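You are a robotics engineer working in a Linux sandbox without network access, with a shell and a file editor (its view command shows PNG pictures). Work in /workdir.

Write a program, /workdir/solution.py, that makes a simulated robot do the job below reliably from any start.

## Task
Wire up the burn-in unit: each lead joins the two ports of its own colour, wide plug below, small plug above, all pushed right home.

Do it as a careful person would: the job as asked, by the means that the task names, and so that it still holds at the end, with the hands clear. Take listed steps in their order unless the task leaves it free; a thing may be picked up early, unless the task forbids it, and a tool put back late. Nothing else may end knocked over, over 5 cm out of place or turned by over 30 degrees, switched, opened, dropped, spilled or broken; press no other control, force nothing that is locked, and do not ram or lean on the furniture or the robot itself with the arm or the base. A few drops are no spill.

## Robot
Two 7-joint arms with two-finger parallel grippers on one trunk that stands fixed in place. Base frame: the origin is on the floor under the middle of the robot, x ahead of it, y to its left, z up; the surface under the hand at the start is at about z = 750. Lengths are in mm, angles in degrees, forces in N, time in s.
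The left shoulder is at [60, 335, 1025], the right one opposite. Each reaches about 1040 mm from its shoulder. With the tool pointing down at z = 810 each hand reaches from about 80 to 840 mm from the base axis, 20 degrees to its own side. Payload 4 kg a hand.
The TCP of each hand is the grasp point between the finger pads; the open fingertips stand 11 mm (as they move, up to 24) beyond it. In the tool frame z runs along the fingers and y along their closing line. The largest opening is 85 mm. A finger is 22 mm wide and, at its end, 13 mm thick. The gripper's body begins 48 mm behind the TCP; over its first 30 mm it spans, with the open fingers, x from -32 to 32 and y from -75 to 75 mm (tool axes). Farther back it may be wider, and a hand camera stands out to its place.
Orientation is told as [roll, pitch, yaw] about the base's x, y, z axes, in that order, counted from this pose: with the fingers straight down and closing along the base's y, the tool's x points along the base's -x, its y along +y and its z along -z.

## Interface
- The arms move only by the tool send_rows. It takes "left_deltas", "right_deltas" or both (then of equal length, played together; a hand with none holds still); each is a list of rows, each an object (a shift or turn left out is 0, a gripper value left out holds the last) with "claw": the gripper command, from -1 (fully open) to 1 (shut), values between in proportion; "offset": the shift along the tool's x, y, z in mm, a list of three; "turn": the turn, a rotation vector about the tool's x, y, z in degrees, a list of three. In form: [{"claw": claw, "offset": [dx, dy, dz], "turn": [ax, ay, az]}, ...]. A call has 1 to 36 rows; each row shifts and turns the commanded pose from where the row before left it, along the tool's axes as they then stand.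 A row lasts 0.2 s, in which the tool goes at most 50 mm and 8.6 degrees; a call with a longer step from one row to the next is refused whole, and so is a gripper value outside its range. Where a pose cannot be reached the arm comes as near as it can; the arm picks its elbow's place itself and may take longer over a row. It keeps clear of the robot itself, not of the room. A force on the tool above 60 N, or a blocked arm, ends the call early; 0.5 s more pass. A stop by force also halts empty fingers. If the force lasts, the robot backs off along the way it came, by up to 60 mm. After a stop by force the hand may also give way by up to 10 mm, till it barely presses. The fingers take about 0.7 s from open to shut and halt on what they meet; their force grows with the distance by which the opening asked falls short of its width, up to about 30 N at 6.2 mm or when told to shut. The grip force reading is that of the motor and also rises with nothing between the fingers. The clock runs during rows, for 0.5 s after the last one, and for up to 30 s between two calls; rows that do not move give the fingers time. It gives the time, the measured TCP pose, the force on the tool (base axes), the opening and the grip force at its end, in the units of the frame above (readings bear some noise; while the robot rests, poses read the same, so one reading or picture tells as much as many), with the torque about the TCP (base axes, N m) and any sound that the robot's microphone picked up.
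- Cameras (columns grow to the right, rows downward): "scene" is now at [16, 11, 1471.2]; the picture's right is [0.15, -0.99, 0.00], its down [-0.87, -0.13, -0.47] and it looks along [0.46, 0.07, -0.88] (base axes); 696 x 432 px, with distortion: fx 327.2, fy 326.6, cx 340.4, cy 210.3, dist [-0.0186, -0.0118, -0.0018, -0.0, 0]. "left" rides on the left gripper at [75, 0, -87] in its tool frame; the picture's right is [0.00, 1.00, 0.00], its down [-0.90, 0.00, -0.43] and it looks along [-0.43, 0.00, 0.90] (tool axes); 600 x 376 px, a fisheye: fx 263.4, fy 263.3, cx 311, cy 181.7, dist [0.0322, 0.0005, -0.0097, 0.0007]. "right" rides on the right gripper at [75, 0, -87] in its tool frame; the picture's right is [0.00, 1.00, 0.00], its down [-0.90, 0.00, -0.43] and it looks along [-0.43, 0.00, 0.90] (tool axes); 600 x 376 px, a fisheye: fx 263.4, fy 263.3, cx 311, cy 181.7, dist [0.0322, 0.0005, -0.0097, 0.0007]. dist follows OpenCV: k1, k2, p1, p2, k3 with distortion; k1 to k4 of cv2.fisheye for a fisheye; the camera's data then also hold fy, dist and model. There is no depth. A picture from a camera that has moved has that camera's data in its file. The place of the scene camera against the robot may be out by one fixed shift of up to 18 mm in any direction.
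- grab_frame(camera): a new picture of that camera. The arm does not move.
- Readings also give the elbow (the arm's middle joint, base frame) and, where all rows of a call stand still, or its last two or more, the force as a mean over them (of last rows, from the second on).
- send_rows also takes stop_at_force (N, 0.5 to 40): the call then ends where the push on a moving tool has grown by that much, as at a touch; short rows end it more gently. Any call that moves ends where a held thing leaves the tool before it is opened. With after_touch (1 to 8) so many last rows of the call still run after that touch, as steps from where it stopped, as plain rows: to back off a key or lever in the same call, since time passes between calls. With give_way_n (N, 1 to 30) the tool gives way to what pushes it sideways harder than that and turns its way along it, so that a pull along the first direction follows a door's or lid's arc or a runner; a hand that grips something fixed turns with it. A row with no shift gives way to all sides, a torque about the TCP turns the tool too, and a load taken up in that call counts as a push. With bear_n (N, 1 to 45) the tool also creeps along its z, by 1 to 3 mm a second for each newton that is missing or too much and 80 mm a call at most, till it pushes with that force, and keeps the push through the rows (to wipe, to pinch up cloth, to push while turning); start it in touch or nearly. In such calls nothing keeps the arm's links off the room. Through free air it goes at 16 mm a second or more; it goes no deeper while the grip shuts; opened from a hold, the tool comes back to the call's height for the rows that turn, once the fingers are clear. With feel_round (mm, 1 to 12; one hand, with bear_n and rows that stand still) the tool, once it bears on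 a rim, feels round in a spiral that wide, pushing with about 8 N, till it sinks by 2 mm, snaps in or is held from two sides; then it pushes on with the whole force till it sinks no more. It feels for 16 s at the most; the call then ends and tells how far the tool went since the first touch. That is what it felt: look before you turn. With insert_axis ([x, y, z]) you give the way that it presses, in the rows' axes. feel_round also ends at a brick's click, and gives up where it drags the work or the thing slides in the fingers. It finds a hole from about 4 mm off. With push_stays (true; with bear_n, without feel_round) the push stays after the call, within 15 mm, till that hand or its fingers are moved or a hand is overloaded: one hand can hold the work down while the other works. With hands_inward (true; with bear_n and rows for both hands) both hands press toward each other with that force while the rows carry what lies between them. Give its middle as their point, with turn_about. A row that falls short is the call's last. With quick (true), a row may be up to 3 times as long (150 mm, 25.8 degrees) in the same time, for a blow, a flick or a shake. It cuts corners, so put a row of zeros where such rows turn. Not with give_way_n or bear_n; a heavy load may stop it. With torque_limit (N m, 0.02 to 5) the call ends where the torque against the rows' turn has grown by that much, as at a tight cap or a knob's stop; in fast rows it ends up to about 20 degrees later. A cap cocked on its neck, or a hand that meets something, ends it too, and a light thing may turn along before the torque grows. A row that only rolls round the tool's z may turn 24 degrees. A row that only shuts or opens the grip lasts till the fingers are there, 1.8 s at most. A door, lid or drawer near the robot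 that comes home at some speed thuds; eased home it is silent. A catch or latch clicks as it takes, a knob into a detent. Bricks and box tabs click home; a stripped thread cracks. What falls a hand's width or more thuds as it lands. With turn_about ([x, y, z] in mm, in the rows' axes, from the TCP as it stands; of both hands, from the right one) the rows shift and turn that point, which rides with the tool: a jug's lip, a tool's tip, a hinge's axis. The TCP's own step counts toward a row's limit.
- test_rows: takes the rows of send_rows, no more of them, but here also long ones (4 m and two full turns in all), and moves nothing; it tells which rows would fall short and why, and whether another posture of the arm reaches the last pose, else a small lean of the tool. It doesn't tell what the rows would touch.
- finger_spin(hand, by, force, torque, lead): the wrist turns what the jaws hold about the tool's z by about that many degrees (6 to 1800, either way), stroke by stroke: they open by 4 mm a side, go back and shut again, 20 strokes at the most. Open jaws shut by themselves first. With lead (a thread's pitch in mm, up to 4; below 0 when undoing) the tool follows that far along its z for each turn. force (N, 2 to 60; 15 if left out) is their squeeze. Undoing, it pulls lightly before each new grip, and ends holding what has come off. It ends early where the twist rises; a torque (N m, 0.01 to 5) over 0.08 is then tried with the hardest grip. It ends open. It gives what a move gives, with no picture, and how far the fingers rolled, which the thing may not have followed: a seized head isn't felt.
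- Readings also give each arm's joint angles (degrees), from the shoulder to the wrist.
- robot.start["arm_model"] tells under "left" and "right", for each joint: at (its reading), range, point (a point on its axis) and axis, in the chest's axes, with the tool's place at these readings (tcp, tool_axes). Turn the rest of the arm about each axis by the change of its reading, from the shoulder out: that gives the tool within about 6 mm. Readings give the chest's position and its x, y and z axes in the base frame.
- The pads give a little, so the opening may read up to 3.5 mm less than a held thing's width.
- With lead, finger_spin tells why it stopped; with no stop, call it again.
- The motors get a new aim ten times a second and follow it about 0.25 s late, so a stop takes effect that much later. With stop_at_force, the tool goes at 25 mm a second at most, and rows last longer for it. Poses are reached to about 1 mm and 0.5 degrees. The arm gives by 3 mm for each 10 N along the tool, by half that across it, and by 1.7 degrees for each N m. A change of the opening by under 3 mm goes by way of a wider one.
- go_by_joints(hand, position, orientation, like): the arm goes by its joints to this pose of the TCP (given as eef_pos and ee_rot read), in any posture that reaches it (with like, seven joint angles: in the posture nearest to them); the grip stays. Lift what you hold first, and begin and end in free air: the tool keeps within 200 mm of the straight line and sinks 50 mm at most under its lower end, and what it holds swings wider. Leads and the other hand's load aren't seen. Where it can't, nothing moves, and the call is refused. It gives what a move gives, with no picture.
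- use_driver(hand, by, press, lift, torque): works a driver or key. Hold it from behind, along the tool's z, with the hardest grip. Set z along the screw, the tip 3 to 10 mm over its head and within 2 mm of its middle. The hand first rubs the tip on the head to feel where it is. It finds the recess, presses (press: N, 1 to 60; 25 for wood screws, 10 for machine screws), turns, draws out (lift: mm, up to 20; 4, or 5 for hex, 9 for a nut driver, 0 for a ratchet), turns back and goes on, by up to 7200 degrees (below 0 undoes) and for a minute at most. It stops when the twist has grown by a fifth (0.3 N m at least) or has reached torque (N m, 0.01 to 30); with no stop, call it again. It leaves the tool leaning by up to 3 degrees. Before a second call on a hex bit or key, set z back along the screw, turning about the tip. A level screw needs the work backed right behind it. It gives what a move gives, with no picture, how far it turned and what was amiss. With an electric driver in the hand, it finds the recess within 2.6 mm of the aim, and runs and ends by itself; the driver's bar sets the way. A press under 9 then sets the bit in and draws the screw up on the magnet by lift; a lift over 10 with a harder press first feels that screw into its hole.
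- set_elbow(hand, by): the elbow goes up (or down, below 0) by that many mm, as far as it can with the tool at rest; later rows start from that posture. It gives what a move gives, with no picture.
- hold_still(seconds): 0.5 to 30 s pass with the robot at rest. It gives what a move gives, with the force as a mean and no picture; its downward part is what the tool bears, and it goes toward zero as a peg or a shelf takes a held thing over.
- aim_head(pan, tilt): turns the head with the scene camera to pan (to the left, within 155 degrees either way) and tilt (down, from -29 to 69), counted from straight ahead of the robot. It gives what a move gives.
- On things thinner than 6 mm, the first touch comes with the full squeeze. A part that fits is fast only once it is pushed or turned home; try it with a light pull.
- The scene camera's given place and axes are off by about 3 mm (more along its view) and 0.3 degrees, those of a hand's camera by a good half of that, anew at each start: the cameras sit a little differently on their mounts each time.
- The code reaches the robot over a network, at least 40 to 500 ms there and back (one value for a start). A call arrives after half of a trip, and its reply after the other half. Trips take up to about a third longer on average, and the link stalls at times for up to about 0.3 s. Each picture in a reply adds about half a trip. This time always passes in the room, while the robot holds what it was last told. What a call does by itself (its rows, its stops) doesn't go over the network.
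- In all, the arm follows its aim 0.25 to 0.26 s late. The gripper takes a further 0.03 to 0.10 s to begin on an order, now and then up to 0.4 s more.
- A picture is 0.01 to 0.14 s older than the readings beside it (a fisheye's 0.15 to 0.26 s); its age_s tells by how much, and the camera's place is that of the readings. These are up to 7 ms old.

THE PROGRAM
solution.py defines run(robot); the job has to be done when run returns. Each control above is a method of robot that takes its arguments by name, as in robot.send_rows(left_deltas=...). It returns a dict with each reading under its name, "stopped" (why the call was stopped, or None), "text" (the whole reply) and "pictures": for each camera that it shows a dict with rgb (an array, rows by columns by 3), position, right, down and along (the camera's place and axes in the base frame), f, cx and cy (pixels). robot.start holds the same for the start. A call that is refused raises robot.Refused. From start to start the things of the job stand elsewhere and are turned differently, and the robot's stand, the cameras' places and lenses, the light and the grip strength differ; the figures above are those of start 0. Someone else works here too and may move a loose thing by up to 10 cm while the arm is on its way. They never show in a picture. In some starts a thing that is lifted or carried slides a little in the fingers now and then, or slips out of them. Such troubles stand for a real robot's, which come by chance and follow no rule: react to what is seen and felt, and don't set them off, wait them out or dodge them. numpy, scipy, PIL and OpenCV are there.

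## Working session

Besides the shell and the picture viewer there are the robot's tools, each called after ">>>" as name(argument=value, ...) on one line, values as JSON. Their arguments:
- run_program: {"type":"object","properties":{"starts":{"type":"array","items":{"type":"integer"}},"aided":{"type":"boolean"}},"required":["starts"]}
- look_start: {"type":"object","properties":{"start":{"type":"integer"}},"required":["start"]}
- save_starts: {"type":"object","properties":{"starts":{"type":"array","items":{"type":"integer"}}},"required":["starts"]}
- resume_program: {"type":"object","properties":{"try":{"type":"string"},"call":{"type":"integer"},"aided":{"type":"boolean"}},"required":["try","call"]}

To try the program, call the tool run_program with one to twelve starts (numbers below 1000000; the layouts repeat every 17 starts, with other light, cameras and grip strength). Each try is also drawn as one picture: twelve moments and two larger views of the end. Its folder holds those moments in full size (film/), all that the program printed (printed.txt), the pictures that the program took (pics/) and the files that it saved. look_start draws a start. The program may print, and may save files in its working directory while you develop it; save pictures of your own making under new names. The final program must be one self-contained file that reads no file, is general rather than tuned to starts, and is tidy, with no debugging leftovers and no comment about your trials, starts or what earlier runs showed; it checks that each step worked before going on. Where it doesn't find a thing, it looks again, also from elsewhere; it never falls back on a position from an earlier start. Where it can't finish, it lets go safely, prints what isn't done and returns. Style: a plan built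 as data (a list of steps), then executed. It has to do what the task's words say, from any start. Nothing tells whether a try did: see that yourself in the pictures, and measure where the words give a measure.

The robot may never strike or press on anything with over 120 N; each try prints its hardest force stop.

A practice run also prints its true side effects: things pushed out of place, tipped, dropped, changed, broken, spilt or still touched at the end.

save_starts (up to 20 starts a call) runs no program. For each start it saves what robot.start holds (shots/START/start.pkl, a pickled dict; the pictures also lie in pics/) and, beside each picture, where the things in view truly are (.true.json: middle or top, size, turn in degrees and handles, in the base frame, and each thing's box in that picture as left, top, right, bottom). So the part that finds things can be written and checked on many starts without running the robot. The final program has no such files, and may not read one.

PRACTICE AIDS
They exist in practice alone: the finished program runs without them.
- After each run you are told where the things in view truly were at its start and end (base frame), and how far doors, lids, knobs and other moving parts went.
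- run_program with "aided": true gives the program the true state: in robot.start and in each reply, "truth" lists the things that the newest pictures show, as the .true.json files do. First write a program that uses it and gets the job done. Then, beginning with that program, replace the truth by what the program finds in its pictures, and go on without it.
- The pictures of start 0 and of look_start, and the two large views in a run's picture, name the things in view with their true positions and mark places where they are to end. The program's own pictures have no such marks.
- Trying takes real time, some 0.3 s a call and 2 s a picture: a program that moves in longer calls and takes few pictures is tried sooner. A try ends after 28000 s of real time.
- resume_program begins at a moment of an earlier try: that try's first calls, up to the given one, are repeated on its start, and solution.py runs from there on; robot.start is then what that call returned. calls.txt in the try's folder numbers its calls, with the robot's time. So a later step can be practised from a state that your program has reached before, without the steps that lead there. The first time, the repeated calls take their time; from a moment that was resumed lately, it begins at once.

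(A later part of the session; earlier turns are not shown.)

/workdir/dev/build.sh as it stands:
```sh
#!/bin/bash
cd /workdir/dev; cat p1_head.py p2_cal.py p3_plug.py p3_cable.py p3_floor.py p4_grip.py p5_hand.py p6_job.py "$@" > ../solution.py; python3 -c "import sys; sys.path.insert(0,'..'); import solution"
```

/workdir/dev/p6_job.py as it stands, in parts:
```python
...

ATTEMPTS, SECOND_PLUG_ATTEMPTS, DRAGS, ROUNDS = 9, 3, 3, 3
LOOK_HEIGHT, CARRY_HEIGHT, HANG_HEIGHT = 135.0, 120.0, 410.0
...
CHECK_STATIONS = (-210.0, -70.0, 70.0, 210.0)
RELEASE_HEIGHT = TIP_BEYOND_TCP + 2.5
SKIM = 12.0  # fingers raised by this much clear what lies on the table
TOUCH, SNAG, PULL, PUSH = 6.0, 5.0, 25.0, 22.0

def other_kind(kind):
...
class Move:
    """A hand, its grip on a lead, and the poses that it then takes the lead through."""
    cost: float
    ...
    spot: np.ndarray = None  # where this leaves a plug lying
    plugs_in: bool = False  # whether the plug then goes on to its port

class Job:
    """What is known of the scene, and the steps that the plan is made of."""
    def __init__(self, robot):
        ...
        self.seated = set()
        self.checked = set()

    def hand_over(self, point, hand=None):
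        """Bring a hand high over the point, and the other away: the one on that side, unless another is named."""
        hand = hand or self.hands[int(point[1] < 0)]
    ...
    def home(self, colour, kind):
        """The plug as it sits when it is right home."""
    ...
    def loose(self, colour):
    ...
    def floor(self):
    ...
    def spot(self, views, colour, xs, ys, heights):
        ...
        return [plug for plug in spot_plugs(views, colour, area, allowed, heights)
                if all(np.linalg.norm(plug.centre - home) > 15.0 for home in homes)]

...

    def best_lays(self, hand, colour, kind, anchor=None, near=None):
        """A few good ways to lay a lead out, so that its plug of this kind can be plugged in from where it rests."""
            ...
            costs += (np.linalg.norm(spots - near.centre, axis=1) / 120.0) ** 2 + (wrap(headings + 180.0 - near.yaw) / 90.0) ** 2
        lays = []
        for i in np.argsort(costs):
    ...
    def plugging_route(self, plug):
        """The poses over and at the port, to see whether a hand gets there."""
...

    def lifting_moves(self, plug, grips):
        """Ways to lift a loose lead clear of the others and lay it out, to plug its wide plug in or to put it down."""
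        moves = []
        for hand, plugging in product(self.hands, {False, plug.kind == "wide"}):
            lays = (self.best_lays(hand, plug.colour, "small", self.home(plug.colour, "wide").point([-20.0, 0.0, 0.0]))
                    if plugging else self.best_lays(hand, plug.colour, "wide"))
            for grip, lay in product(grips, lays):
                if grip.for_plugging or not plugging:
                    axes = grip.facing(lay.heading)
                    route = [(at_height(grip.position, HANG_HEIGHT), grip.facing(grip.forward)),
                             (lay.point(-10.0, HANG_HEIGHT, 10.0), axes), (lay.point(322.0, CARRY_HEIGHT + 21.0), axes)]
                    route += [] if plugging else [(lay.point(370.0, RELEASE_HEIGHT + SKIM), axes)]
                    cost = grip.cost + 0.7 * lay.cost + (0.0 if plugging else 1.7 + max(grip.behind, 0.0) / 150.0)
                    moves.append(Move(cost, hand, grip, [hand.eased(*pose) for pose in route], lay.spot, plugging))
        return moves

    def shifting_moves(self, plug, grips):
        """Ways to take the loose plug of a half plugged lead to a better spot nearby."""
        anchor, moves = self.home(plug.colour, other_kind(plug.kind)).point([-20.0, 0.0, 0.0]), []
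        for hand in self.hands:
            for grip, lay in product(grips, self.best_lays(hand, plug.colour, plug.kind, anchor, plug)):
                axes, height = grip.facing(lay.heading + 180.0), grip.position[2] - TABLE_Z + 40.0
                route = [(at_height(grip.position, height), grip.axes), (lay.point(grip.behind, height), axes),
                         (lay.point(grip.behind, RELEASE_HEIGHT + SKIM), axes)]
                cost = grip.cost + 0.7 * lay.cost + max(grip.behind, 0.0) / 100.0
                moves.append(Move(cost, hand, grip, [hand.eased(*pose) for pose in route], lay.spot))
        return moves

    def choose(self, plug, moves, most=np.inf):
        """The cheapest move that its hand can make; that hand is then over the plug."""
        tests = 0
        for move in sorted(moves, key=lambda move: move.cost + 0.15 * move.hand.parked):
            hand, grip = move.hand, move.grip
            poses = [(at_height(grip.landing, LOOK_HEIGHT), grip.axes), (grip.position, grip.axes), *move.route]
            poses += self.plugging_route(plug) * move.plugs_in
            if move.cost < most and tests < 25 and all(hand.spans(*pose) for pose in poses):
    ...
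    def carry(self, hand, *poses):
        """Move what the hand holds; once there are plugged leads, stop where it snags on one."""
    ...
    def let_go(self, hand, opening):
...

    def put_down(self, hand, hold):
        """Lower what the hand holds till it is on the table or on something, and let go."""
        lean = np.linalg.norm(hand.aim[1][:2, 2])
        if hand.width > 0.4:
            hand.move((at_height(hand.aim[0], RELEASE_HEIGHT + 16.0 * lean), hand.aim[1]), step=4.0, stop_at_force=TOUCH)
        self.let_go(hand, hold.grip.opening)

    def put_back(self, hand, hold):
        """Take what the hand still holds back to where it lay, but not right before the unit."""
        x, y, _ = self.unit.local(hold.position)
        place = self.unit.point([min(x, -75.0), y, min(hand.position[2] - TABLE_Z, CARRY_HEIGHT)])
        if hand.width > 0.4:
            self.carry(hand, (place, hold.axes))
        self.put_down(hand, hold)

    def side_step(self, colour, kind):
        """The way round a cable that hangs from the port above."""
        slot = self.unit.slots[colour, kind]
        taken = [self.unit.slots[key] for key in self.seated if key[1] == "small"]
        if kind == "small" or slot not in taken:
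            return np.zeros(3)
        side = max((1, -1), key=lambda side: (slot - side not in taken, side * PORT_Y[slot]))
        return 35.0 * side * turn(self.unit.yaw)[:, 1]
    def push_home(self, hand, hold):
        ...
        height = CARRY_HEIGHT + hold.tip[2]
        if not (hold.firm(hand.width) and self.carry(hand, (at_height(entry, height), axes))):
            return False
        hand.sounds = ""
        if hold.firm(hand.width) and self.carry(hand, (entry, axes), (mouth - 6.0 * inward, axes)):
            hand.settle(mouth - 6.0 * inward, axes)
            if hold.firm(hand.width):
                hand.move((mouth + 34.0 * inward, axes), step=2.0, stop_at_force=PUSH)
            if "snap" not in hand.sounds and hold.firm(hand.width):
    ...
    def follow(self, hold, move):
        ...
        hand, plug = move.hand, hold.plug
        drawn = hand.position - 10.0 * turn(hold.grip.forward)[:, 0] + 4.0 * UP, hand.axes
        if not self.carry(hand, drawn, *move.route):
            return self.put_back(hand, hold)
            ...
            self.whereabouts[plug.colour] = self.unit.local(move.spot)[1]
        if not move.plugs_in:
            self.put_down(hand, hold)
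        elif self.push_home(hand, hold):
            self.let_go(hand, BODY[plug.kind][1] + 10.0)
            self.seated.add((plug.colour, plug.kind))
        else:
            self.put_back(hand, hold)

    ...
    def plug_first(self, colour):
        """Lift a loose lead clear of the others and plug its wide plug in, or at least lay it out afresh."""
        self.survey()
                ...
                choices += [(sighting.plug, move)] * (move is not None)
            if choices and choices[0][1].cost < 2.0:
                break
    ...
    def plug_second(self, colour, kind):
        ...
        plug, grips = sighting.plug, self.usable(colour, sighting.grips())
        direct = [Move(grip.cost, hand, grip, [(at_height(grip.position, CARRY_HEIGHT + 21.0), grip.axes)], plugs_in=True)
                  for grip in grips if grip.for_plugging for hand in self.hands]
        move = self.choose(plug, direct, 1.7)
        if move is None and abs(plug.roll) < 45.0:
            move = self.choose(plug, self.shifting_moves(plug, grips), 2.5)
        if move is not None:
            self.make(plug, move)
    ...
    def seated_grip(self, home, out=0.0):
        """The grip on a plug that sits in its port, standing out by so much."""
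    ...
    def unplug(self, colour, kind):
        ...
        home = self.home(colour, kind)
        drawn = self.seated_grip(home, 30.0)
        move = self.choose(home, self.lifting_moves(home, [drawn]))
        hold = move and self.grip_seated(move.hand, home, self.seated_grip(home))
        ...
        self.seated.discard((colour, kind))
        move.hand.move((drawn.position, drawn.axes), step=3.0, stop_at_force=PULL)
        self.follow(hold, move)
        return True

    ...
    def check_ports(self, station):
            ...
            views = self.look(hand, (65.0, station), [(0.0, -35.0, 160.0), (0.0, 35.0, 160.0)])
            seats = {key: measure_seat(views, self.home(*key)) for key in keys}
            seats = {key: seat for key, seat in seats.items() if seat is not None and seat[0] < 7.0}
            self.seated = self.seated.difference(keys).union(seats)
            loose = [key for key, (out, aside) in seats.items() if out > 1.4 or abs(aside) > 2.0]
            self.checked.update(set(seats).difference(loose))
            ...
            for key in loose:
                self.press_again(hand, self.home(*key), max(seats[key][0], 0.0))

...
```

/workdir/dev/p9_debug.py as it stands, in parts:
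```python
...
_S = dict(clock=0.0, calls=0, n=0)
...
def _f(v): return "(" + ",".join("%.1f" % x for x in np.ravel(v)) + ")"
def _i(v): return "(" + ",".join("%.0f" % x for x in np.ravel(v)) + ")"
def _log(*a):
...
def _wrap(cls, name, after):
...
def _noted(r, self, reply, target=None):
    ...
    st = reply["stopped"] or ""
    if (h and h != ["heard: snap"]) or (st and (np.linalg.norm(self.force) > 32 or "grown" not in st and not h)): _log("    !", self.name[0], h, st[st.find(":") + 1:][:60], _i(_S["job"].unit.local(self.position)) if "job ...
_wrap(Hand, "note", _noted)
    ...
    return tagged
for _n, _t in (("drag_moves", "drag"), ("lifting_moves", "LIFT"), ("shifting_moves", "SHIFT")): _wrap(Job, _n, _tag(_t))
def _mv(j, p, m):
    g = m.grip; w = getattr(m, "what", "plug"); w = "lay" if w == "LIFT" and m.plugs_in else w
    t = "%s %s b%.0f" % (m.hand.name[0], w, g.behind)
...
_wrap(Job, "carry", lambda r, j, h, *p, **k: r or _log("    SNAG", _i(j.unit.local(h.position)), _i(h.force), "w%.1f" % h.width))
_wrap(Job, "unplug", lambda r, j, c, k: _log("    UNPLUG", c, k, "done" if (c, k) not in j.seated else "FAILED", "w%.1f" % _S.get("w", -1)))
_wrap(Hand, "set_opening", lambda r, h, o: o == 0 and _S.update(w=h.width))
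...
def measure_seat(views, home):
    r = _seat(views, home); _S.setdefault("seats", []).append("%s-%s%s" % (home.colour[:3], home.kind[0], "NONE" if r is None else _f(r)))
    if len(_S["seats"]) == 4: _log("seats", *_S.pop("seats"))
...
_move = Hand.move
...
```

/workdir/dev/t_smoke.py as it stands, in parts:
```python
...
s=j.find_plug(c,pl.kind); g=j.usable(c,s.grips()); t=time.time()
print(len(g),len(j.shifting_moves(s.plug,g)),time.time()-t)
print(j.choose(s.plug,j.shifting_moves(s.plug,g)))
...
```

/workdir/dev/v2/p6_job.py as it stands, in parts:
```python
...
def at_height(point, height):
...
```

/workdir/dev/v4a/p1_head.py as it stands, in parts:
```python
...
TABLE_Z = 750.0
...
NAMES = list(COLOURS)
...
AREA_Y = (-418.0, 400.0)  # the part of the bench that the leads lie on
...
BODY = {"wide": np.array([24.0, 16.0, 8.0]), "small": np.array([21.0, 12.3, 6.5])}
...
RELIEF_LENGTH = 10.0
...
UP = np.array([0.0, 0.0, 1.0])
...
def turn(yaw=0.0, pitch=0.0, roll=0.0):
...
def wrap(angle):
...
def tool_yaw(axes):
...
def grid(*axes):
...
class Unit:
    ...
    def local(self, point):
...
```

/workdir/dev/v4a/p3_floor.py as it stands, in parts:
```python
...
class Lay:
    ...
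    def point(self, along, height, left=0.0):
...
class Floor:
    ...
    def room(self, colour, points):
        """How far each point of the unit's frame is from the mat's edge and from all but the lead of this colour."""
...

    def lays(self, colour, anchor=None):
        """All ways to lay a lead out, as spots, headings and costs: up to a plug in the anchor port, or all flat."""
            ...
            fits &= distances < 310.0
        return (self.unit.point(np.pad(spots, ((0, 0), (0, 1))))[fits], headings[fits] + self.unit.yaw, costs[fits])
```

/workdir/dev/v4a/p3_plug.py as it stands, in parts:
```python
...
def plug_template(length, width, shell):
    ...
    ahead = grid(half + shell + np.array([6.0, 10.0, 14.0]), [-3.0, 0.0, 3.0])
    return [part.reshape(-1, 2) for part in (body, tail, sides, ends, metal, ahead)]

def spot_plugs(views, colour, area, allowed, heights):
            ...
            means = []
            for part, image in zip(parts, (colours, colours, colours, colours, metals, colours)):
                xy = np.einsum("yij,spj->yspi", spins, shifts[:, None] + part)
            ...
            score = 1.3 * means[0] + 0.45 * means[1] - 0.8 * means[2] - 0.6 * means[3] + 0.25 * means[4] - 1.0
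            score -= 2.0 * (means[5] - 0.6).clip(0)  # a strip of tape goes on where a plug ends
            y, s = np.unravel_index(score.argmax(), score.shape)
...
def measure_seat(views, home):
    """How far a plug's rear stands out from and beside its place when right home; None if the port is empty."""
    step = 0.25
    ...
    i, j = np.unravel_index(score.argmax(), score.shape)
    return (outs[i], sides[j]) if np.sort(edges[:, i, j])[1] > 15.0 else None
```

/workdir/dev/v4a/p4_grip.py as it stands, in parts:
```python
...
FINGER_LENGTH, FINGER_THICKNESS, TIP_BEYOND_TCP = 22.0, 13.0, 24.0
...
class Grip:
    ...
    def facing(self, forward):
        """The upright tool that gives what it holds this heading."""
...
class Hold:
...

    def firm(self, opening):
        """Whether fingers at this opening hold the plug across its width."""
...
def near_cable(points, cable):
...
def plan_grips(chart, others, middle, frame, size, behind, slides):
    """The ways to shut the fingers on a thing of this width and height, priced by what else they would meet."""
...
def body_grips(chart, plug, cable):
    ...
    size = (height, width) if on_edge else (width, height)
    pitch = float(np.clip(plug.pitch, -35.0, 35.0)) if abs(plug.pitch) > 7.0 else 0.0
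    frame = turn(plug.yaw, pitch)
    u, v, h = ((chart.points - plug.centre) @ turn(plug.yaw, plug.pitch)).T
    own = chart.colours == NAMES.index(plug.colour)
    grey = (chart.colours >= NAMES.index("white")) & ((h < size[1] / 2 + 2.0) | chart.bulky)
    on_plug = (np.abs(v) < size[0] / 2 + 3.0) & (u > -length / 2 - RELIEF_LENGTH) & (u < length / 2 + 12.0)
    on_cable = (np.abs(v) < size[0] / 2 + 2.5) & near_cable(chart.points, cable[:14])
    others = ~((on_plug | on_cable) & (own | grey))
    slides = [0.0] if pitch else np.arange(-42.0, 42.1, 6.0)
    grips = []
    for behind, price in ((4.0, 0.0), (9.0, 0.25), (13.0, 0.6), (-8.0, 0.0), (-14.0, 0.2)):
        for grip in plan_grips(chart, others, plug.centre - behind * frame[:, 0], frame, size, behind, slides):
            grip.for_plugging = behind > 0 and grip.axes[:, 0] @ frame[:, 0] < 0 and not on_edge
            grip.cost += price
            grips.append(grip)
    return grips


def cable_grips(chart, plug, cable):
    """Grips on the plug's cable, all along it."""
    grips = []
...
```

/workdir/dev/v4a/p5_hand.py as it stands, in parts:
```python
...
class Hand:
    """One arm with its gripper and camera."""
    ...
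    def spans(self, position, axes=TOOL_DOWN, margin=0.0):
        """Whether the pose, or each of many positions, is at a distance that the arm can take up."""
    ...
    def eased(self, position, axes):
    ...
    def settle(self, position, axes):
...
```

View /workdir/v/a.png

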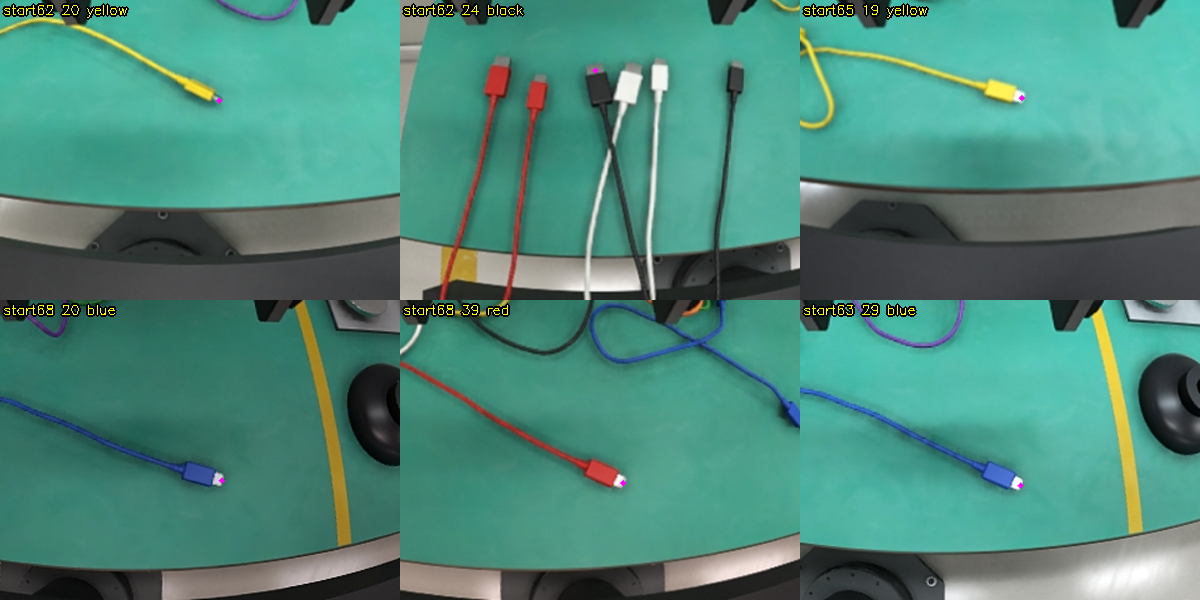

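```bash
cd /workdir/dev; python3 - <<'E'
def sub(p, pairs):
    s=open(p).read()
    for a,b in pairs:
        assert s.count(a)==1,(p,a,s.count(a))
        s=s.replace(a,b)
    open(p,'w').write(s)
def between(p,a,b,new):
    s=open(p).read(); i=s.index(a); j=s.index(b,i); open(p,'w').write(s[:i]+new+s[j:])

sub('p3_plug.py',[
("""    return [part.reshape(-1, 2) for part in (body, tail, sides, ends, metal, ahead)]""",
"""    behind = grid(-half - np.array([6.0, 12.0, 18.0]), [-4.0, 4.0])
    return [part.reshape(-1, 2) for part in (body, tail, sides, ends, metal, ahead, behind)]"""),
("""(colours, colours, colours, colours, metals, colours)""","""(colours, colours, colours, colours, metals, colours, colours)"""),
("""score -= 2.0 * (means[5] - 0.6).clip(0)  #""","""score -= 2.0 * (np.maximum(means[5], means[6] - 0.1) - 0.6).clip(0)  #"""),
])

between('p4_grip.py','''    pitch = float(np.clip(plug.pitch''','''def cable_grips''','''    pitch = float(np.clip(plug.pitch, -35.0, 35.0)) if abs(plug.pitch) > 7.0 else 0.0
    u, v, h = ((chart.points - plug.centre) @ turn(plug.yaw, plug.pitch)).T
    own = chart.colours == NAMES.index(plug.colour)
    grey = (chart.colours >= NAMES.index("white")) & ((h < size[1] / 2 + 2.0) | chart.bulky)
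    on_plug = (np.abs(v) < size[0] / 2 + 3.0) & (u > -length / 2 - RELIEF_LENGTH) & (u < length / 2 + 12.0)
    on_cable = (np.abs(v) < size[0] / 2 + 2.5) & near_cable(chart.points, cable[:14])
    others = ~((on_plug | on_cable) & (own | grey))
    slides = [0.0] if pitch else np.arange(-42.0, 42.1, 6.0)
    leans = {pitch, min(pitch, max(pitch - 16.0, 0.0))}
    grips = []
    for (behind, price), lean in product(((4.0, 0.0), (9.0, 0.25), (13.0, 0.6), (-8.0, 0.0), (-14.0, 0.2)), leans):
        middle, frame = plug.centre - behind * turn(plug.yaw, pitch)[:, 0], turn(plug.yaw, lean)
        for grip in plan_grips(chart, others, middle, frame, size, behind, slides):
            grip.for_plugging = behind > 0 and grip.axes[:, 0] @ frame[:, 0] < 0 and not on_edge
            grip.cost += price + 0.2 * (lean != pitch)
            grips.append(grip)
    return grips


''')
sub('p4_grip.py',[
('''    def firm(self, opening):''','''    def forward(self, axes):
        """The level direction of the plug's tip, with the tool at these axes."""
        return turn(self.grip.forward + tool_yaw(axes) - tool_yaw(self.axes))[:, 0]

    def edgewise(self, opening):
        """Whether fingers at this opening hold the plug by its flat faces."""
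        return abs(opening - BODY[self.plug.kind][2]) < 1.5

    def firm(self, opening):'''),
])

between('p3_floor.py','''    def lays(self''','''        return (self.unit.point(np.pad''','''    def lays(self, colour, anchor=None, taut=False):
        """All ways to lay a lead out, as spots, headings and costs: all flat, or up to its plug in a port."""
        spots = grid(np.arange(-240.0, -70.0, 15.0), np.arange(-375.0, 360.0, 15.0), np.arange(-110.0, 111.0, 10.0))
        spots, headings = spots.reshape(-1, 3)[:, :2], spots.reshape(-1, 3)[:, 2]
        ways = np.stack([np.cos(np.radians(headings)), np.sin(np.radians(headings))], 1)
        along = np.array([-70.0, -40.0, -10.0, 20.0, 55.0, 100.0, 150.0, 200.0, 260.0, 320.0, 370.0])
        wanted = np.array([30.0, 35.0, 50.0, 45.0, 30.0, 20.0, 15.0, 15.0, 15.0, 25.0, 35.0])
        prices = np.array([0.4, 0.7, 1.5, 1.0, 0.4, 0.2, 0.1, 0.1, 0.1, 0.3, 0.8])
        points = spots[:, None] + along[:, None] * ways[:, None]
        lacking = (1.0 - self.room(colour, points) / wanted).clip(0) * prices
        x, y = points[:, -1 if anchor is None else -2].T
        fits = (x < (-65.0 if anchor is None else -30.0)) & (y > AREA_Y[0] + 40.0) & (y < AREA_Y[1] - 30.0)
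        if anchor is None:
            costs = lacking.sum(1)
        else:
            onward = self.unit.local(anchor)[:2] - spots
            distances = np.linalg.norm(onward, axis=1)
            bends = np.degrees(np.arccos(((onward * ways).sum(1) / distances).clip(-1, 1)))
            costs = lacking[:, :-3].sum(1) + ((distances - 290.0) / 130.0) ** 2 + (bends / 110.0) ** 2
            fits = (np.abs(distances - 315.0) < 10.0) & (bends < 6.0) if taut else fits & (distances < 310.0)
''')

p='p6_job.py'
sub(p,[
("TOUCH, SNAG, PULL, PUSH = 6.0, 5.0, 25.0, 22.0","TAUT, SNAG, TOUCH, PUSH, PULL = 3.5, 5.0, 6.0, 22.0, 25.0"),
("ATTEMPTS, SECOND_PLUG_ATTEMPTS, DRAGS, ROUNDS = 9, 3, 3, 3","ATTEMPTS, SECOND_PLUG_ATTEMPTS, DRAGS, ROUNDS = 12, 6, 3, 3"),
("RELEASE_HEIGHT = TIP","HANG_TWIST, TIP_OVER = -20.0, 35.0\nRELEASE_HEIGHT = TIP"),
("""    plugs_in: bool = False  # whether the plug then goes on to its port""","""    ending: str = "put down"  # or "stretch" or "plug in\""""),
("""        self.checked = set()
""","""        self.checked = set()
        self.pressed = set()
        self.awkward = set()  # plugs that turned in the fingers when last gripped
"""),
("""                if all(np.linalg.norm(plug.centre - home) > 15.0 for home in homes)]""",
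"""                if plug.kind in self.loose(colour) and all(np.linalg.norm(plug.centre - home) > 15.0 for home in homes)]"""),
("poses += self.plugging_route(plug) * move.plugs_in","""poses += self.plugging_route(plug) * (move.ending == "plug in")"""),
])
between(p,'''    def best_lays(''','''        lays = []''','''    def best_lays(self, hand, colour, kind, anchored=False, near=None):
        """A few good ways to lay a lead out, so that its plug of this kind can be plugged in from where it rests."""
        anchor = self.home(colour, other_kind(kind)).point([-20.0, 0.0, 0.0]) if anchored else None
        spots, headings, costs = self.floor.lays(colour, anchor, taut=near is not None)
        port = at_height(self.home(colour, kind).centre, CARRY_HEIGHT + 21.0)
        onward = [other.spans(spots + 21.0 * UP, margin=30.0) & other.spans(spots + LOOK_HEIGHT * UP, margin=25.0)
                  & other.spans(port) for other in self.hands]
        height = HANG_HEIGHT if near is None else 21.0
        costs = costs + 1.5 * ~np.any(onward, 0) + 0.2 * ~hand.spans(spots + height * UP)
        if near is not None:
            costs += np.linalg.norm(spots - near, axis=1) / 400.0
''')
between(p,'''    def lifting_moves(''','''    def choose(''','''    def lifting_moves(self, plug, grips):
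        """Ways to lift a loose lead clear of the others and lay it out, to plug this end in or to put it down."""
        moves, wide = [], plug.kind == "wide"
        for hand, plugging in product(self.hands, (False, True)):
            lays = self.best_lays(hand, plug.colour, other_kind(plug.kind) if plugging else "wide", plugging)
            for grip, lay in product(grips, lays):
                if grip.for_plugging or not plugging:
                    axes = grip.facing(lay.heading)
                    hanging = grip.facing(lay.heading + (HANG_TWIST if wide else -HANG_TWIST))
                    route = [(at_height(grip.position, HANG_HEIGHT), grip.facing(grip.forward)),
                             (lay.point(-10.0, HANG_HEIGHT, 10.0), hanging), (lay.point(322.0, CARRY_HEIGHT + 21.0), axes)]
                    route += [] if plugging else [(lay.point(370.0, RELEASE_HEIGHT + SKIM), axes)]
                    cost = grip.cost + 0.7 * lay.cost
                    cost += (0.0 if wide else 1.0) if plugging else 2.0 + max(grip.behind, 0.0) / 150.0
                    route = [hand.eased(*pose) for pose in route]
                    moves.append(Move(cost, hand, grip, route, lay.spot, "plug in" if plugging else "put down"))
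        return moves

    def stretching_moves(self, plug, grips):
        """Ways to pull a half plugged lead straight, so that its loose plug comes to lie flat and in the clear."""
        moves = []
        for hand in self.hands:
            for grip, lay in product(grips, self.best_lays(hand, plug.colour, plug.kind, True, plug.centre)):
                axes, far = grip.facing(lay.heading + 180.0), np.linalg.norm(lay.spot - plug.centre) > 120.0
                height = grip.position[2] - TABLE_Z + (90.0 if far else 25.0)
                route = [(at_height(grip.position, height), grip.axes), (lay.point(grip.behind + 20.0, height), axes),
                         (lay.point(grip.behind, RELEASE_HEIGHT + 20.0), axes)]
                cost = grip.cost + 0.7 * lay.cost + max(grip.behind, 0.0) / 100.0
                moves.append(Move(cost, hand, grip, [hand.eased(*pose) for pose in route], lay.spot, "stretch"))
        return moves

''')
between(p,'''    def put_down(''','''    def put_back(''','''    def put_down(self, hand, hold):
        """Lower what the hand holds till it is on the table or on something, and let go; tip over a plug on edge."""
        position, axes = hand.aim
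        if hold.edgewise(hand.width) and TIP_OVER:
            tipping = Rotation.from_rotvec(TIP_OVER * hold.forward(axes), degrees=True).as_matrix()
            tips = position + TIP_BEYOND_TCP * axes[:, 2]
            tipped = at_height(tips + tipping @ (position - tips), RELEASE_HEIGHT + 15.0), tipping @ axes
            if hand.spans(*tipped) and hand.can_reach(tipped):
                self.carry(hand, tipped)
        if hand.width > 0.4:
            height = RELEASE_HEIGHT + 11.0 * np.linalg.norm(hand.aim[1][:2, 2])
            hand.move((at_height(hand.aim[0], height), hand.aim[1]), step=4.0, stop_at_force=TOUCH)
        self.let_go(hand, hold.grip.opening)

    def stretch(self, hand, hold):
        """Pull the cable taut against its plug in the port, far more gently than would draw that out."""
        forward = hold.forward(hand.aim[1])
        hand.shift(50.0 * forward, step=2.0, stop_at_force=TAUT)
        hand.shift(-15.0 * forward, step=5.0)
        self.awkward.discard((hold.plug.colour, hold.plug.kind))

''')
sub(p,[
("""        if not (hold.firm(hand.width) and self.carry(hand, (at_height(entry, height), axes))):
            return False
        hand.sounds = ""
        if hold.firm(hand.width) and self.carry(hand, (entry, axes), (mouth - 6.0 * inward, axes)):
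            hand.settle(mouth - 6.0 * inward, axes)
""","""        if not (hold.firm(hand.width) and self.carry(hand, (at_height(entry, height), axes))):
            return False
        hand.sounds = ""
        way_in = (entry, axes), (mouth - 6.0 * inward, axes)
        if any(hold.firm(hand.width) and self.carry(hand, *way_in) for _ in range(2)):
            hand.settle(mouth - 6.0 * inward, axes)
"""),
("""        drawn = hand.position - 10.0 * turn(hold.grip.forward)[:, 0] + 4.0 * UP, hand.axes
        if not self.carry""","""        if move.ending == "plug in" and not hold.firm(hand.width):
            self.awkward.add((plug.colour, plug.kind))
            return self.put_down(hand, hold)
        drawn = hand.position - 10.0 * hold.forward(hand.axes) + 4.0 * UP, hand.axes
        if not self.carry"""),
("""        if not move.plugs_in:
            self.put_down(hand, hold)""","""        if move.ending == "stretch":
            self.stretch(hand, hold)
        if move.ending != "plug in":
            self.put_down(hand, hold)"""),
("""            self.seated.add((plug.colour, plug.kind))
""","""            self.seated.add((plug.colour, plug.kind))
            self.pressed.discard((plug.colour, plug.kind))
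"""),
('''and plug its wide plug in, or at least lay it out afresh."""''','''and plug one end in, or at least lay it out afresh."""'''),
("""            if choices and choices[0][1].cost < 2.0:""","""            if choices and choices[0][1].cost < 1.5:"""),
("""        direct = [Move(grip.cost, hand, grip, [(at_height(grip.position, CARRY_HEIGHT + 21.0), grip.axes)], plugs_in=True)
                  for grip in grips if grip.for_plugging for hand in self.hands]
        move = self.choose(plug, direct, 1.7)
        if move is None and abs(plug.roll) < 45.0:
            move = self.choose(plug, self.shifting_moves(plug, grips), 2.5)
""","""        direct = [Move(grip.cost, hand, grip, [(at_height(grip.position, CARRY_HEIGHT + 21.0), grip.axes)], None, "plug in")
                  for grip in grips if grip.for_plugging and (colour, kind) not in self.awkward for hand in self.hands]
        move = self.choose(plug, direct, 1.7) or self.choose(plug, self.stretching_moves(plug, grips), 4.0)
"""),
("""        drawn = self.seated_grip(home, 30.0)
        move = self.choose(home, self.lifting_moves(home, [drawn]))""","""        drawn, aside = self.seated_grip(home, 22.0), self.seated_grip(home, 22.0)
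        aside.position += self.side_step(colour, kind)
        move = self.choose(home, self.lifting_moves(home, [aside]))"""),
("""        move.hand.move((drawn.position, drawn.axes), step=3.0, stop_at_force=PULL)
""","""        move.hand.move((drawn.position, drawn.axes), step=3.0, stop_at_force=PULL)
        self.carry(move.hand, (aside.position, aside.axes))
"""),
("""            self.let_go(hand, hold.grip.opening)
        hand.rise(TABLE_Z + 165.0""","""            self.let_go(hand, hold.grip.opening)
            self.pressed.add((home.colour, home.kind))
        hand.rise(TABLE_Z + 165.0"""),
("""            seats = {key: measure_seat(views, self.home(*key)) for key in keys}
            seats = {key: seat for key, seat in seats.items() if seat is not None and seat[0] < 7.0}
""","""            seats = {key: measure_seat(views, self.home(*key)) for key in keys}
            seats = {key: out for key, out in seats.items() if out < 7.0}
"""),
("""if out > 1.4 or abs(aside) > 2.0]""","""if out > (2.6 if key in self.pressed else 1.4)]"""),
("for key, (out, aside) in seats.items() if out >","for key, out in seats.items() if out >"),
("max(seats[key][0], 0.0)","seats[key]"),
])
sub('p3_plug.py',[
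('''"""How far a plug's rear stands out from and beside its place when right home; None if the port is empty."""''','''"""How far a plug's rear stands out from its place when right home; infinite if the port is empty."""'''),
("return (outs[i], sides[j]) if np.sort(edges[:, i, j])[1] > 15.0 else None","return outs[i] if np.sort(edges[:, i, j])[1] > 15.0 else np.inf"),
])
sub('p9_debug.py',[
('''("shifting_moves", "SHIFT")''','''("stretching_moves", "STRETCH")'''),
('''w == "LIFT" and m.plugs_in''','''w == "LIFT" and m.ending == "plug in"'''),
('''"NONE" if r is None else _f(r)''','''_f(r)'''),
('''_wrap(Job, "unplug", lambda r, j, c, k: _log("    UNPLUG", c, k, "done" if (c, k) not in j.seated else "FAILED", "w%.1f" % _S.get("w", -1)))''',
'''_wrap(Job, "unplug", lambda r, j, c, k: _log("    UNPLUG", c, k, r, "back in" if (c, k) in j.seated else "left out", "w%.1f" % _S.get("w", -1)))'''),
('''st[st.find(":") + 1:][:60]''','''st[st.find(":") + 1:][:60].replace("the force on the tool changed by as much as was asked; the", "")'''),
])
E
grep -n "def _run\|^_run\|FILM" p9_debug.py; sed -n '/def follow/,/def make/p' p6_job.py
```

```text
78:    if FILM and len(high) == 2 and len(poses) > high[1] + 1:
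84:FILM = False
85:_run = run
    def follow(self, hold, move):
        """Take the lead along the route, and at its end push the plug home or put the lead down."""
        hand, plug = move.hand, hold.plug
        if move.ending == "plug in" and not hold.firm(hand.width):
            self.awkward.add((plug.colour, plug.kind))
            return self.put_down(hand, hold)
        drawn = hand.position - 10.0 * hold.forward(hand.axes) + 4.0 * UP, hand.axes
        if not self.carry(hand, drawn, *move.route):
            return self.put_back(hand, hold)
        if move.spot is not None:
            self.tried[plug.colour].append(move.spot)
            self.whereabouts[plug.colour] = self.unit.local(move.spot)[1]
        if move.ending == "stretch":
            self.stretch(hand, hold)
        if move.ending != "plug in":
            self.put_down(hand, hold)
        elif self.push_home(hand, hold):
            self.let_go(hand, BODY[plug.kind][1] + 10.0)
            self.seated.add((plug.colour, plug.kind))
            self.pressed.discard((plug.colour, plug.kind))
        else:
            self.put_back(hand, hold)

    def make(self, plug, move):
```

```bash
cd /workdir/dev; python3 - <<'E'
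def sub(p, pairs):
    s=open(p).read()
    for a,b in pairs:
        assert s.count(a)==1,(p,a,s.count(a))
        s=s.replace(a,b)
    open(p,'w').write(s)
sub('p6_job.py',[
("""        self.awkward.discard((hold.plug.colour, hold.plug.kind))
""",""),
("""        if move.spot is not None:
            self.tried""","""        if move.spot is not None:
            self.awkward.difference_update(product([plug.colour], BODY))
            self.tried"""),
("""                if grip.for_plugging or not plugging:""","""                if not plugging or grip.for_plugging and (plug.colour, plug.kind) not in self.awkward:"""),
])
E
cat > x7.py <<'E'

# ---- aided experiment: how the far plug lands
LIMIT = 1900
_rng = np.random.default_rng()
def _truth(tag):
    job = _S["job"]; name = _S.get("watch")
    if not name: return
    r = job.robot.grab_frame(camera="scene")
    T = r.get("truth") or []
    if isinstance(T, dict): T = [t for v in T.values() if isinstance(v, list) for t in v]
    t = [t for t in T if isinstance(t, dict) and t.get("name") == name]
    if not t: _S.setdefault("trail", []).append(tag + ":-"); return
    t = t[0]
    _S.setdefault("trail", []).append("%s:%s a%.0f t%.0f z%.0f-%.0f" % (tag, _i(job.unit.local(np.array(t["centre"]))[:2]), wrap(t.get("yaw", 999) - _S.get("h", 0) + 90), t.get("tilt", -1), t["foot_top_z"][0] - 750, t["foot_top_z"][1] - 750))
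def _flush():
    if _S.get("trail"): _log("      T", " | ".join(_S.pop("trail")))
def _stepped(self, *poses, **k):
    high = [i for i, p in enumerate(poses) if p[0][2] > TABLE_Z + 380]
    if len(high) == 2 and len(poses) > high[1] + 1:
        if not _move(self, *poses[:high[1] + 1], **k): return False
        self.robot.hold_still(seconds=1.0); _truth("hang")
        (p0, a0), (p1, a1) = poses[high[1]], poses[high[1] + 1]
        rv = Rotation.from_matrix(a0.T @ a1).as_rotvec()
        for f in (0.2, 0.35, 0.55, 1.0):
            if not _move(self, (p0 + f * (p1 - p0), a0 @ Rotation.from_rotvec(f * rv).as_matrix()), **k): return False
            _truth("%.1f" % f)
        poses = poses[high[1] + 2:]
        if not poses: return True
    return _move(self, *poses, **k)
Hand.move = _stepped
_pf = Job.plug_first
def _plug_first(j, c):
    global HANG_TWIST; HANG_TWIST = float(_rng.choice([-45, -25, -25, 0, 25, 45]))
    return _pf(j, c)
Job.plug_first = _plug_first
_fo = Job.follow
def _follow(j, hold, move):
    global TIP_OVER
    p = hold.plug; what = getattr(move, "what", ""); _S["watch"] = None
    if what == "LIFT":
        _S["watch"] = "%s %s plug" % (p.colour, other_kind(p.kind)); _S["h"] = wrap(tool_yaw(move.route[-1][1]) - tool_yaw(move.grip.axes) + move.grip.forward)
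        _S["trail"] = ["twist %.0f" % HANG_TWIST]
    elif what == "STRETCH":
        TIP_OVER = float(_rng.choice([0, 0, 35])); _S["watch"] = "%s %s plug" % (p.colour, p.kind); _S["trail"] = ["tip %.0f" % TIP_OVER]; _S["h"] = 0
    _fo(j, hold, move); _truth("end"); _flush(); _S["watch"] = None; TIP_OVER = 35.0
Job.follow = _follow
_ca = Job.carry
def _carry(j, hand, *poses):
    r = _ca(j, hand, *poses)
    if len(poses) <= 2: _truth("c")
    return r
Job.carry = _carry
_wrap(Job, "stretch", lambda r, j, h, hold: _log("    stretched at", _i(j.unit.local(h.position)), "w%.1f" % h.width))
def build_plan(job):
    outside_in = job.row[:4] + job.row[:3:-1]
    order = ["yellow", "black", "white", "red", "orange"]
    plan = [(job.draw_back, colour) for colour in outside_in]
    for i, colour in enumerate(order):
        plan += [(job.survey,)] + [(job.connect, colour)]
    return plan
E
./build.sh p9_debug.py; cd ..; sed -i 's/j.shifting_moves/j.stretching_moves/g' dev/t_smoke.py; rm -f /tmp/log.txt; python3 dev/t_smoke.py 2>&1 | cut -c1-200 | grep -v "^  " | tail -22; cd dev; ./build.sh p9_debug.py x7.py
```

```text
['green', 'blue', 'purple', 'yellow', 'orange', 'white', 'black', 'red'] 2.85737681388855
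green [('small', array([425.16531625,  46.47932878, 753.25      ]))]
True set() 2.188053607940674
True {('green', 'wide')} 0.21332502365112305
None {('green', 'wide')} 2.2199087142944336
22 132 0.18944215774536133
Move(cost=np.float64(0.2720361148647624), hand=<solution.Hand object at 0x7ff766937250>, grip=Grip(landing=array([424.10755335,  54.50730459, 775.        ]), position=array([424.10755335,  54.50730459
True
84
[0 0s] NOT FOUND green wide
[0 0s] ex2 gre s (-115,57,3) y98 p-0 r0 | r lay b4 c0.0 >(-195,-300) h60 C1.1 ok w16.0
[0 0s]     UNPLUG green wide True back in w16.0
[0 0s] ex3 gre s (-115,57,3) y98 p-0 r0 | l drag b138 c0.0 ok w16.0
[0 0s] ex5 gre s (-115,57,3) y98 p-0 r0 | r plug b4 sl-6 c0.3 ok w12.3
[0 0s] order ['green', 'purple', 'orange', 'blue', 'yellow', 'black', 'white', 'red'] row ['green', 'blue', 'purple', 'yellow', 'orange', 'white', 'black', 'red']
```

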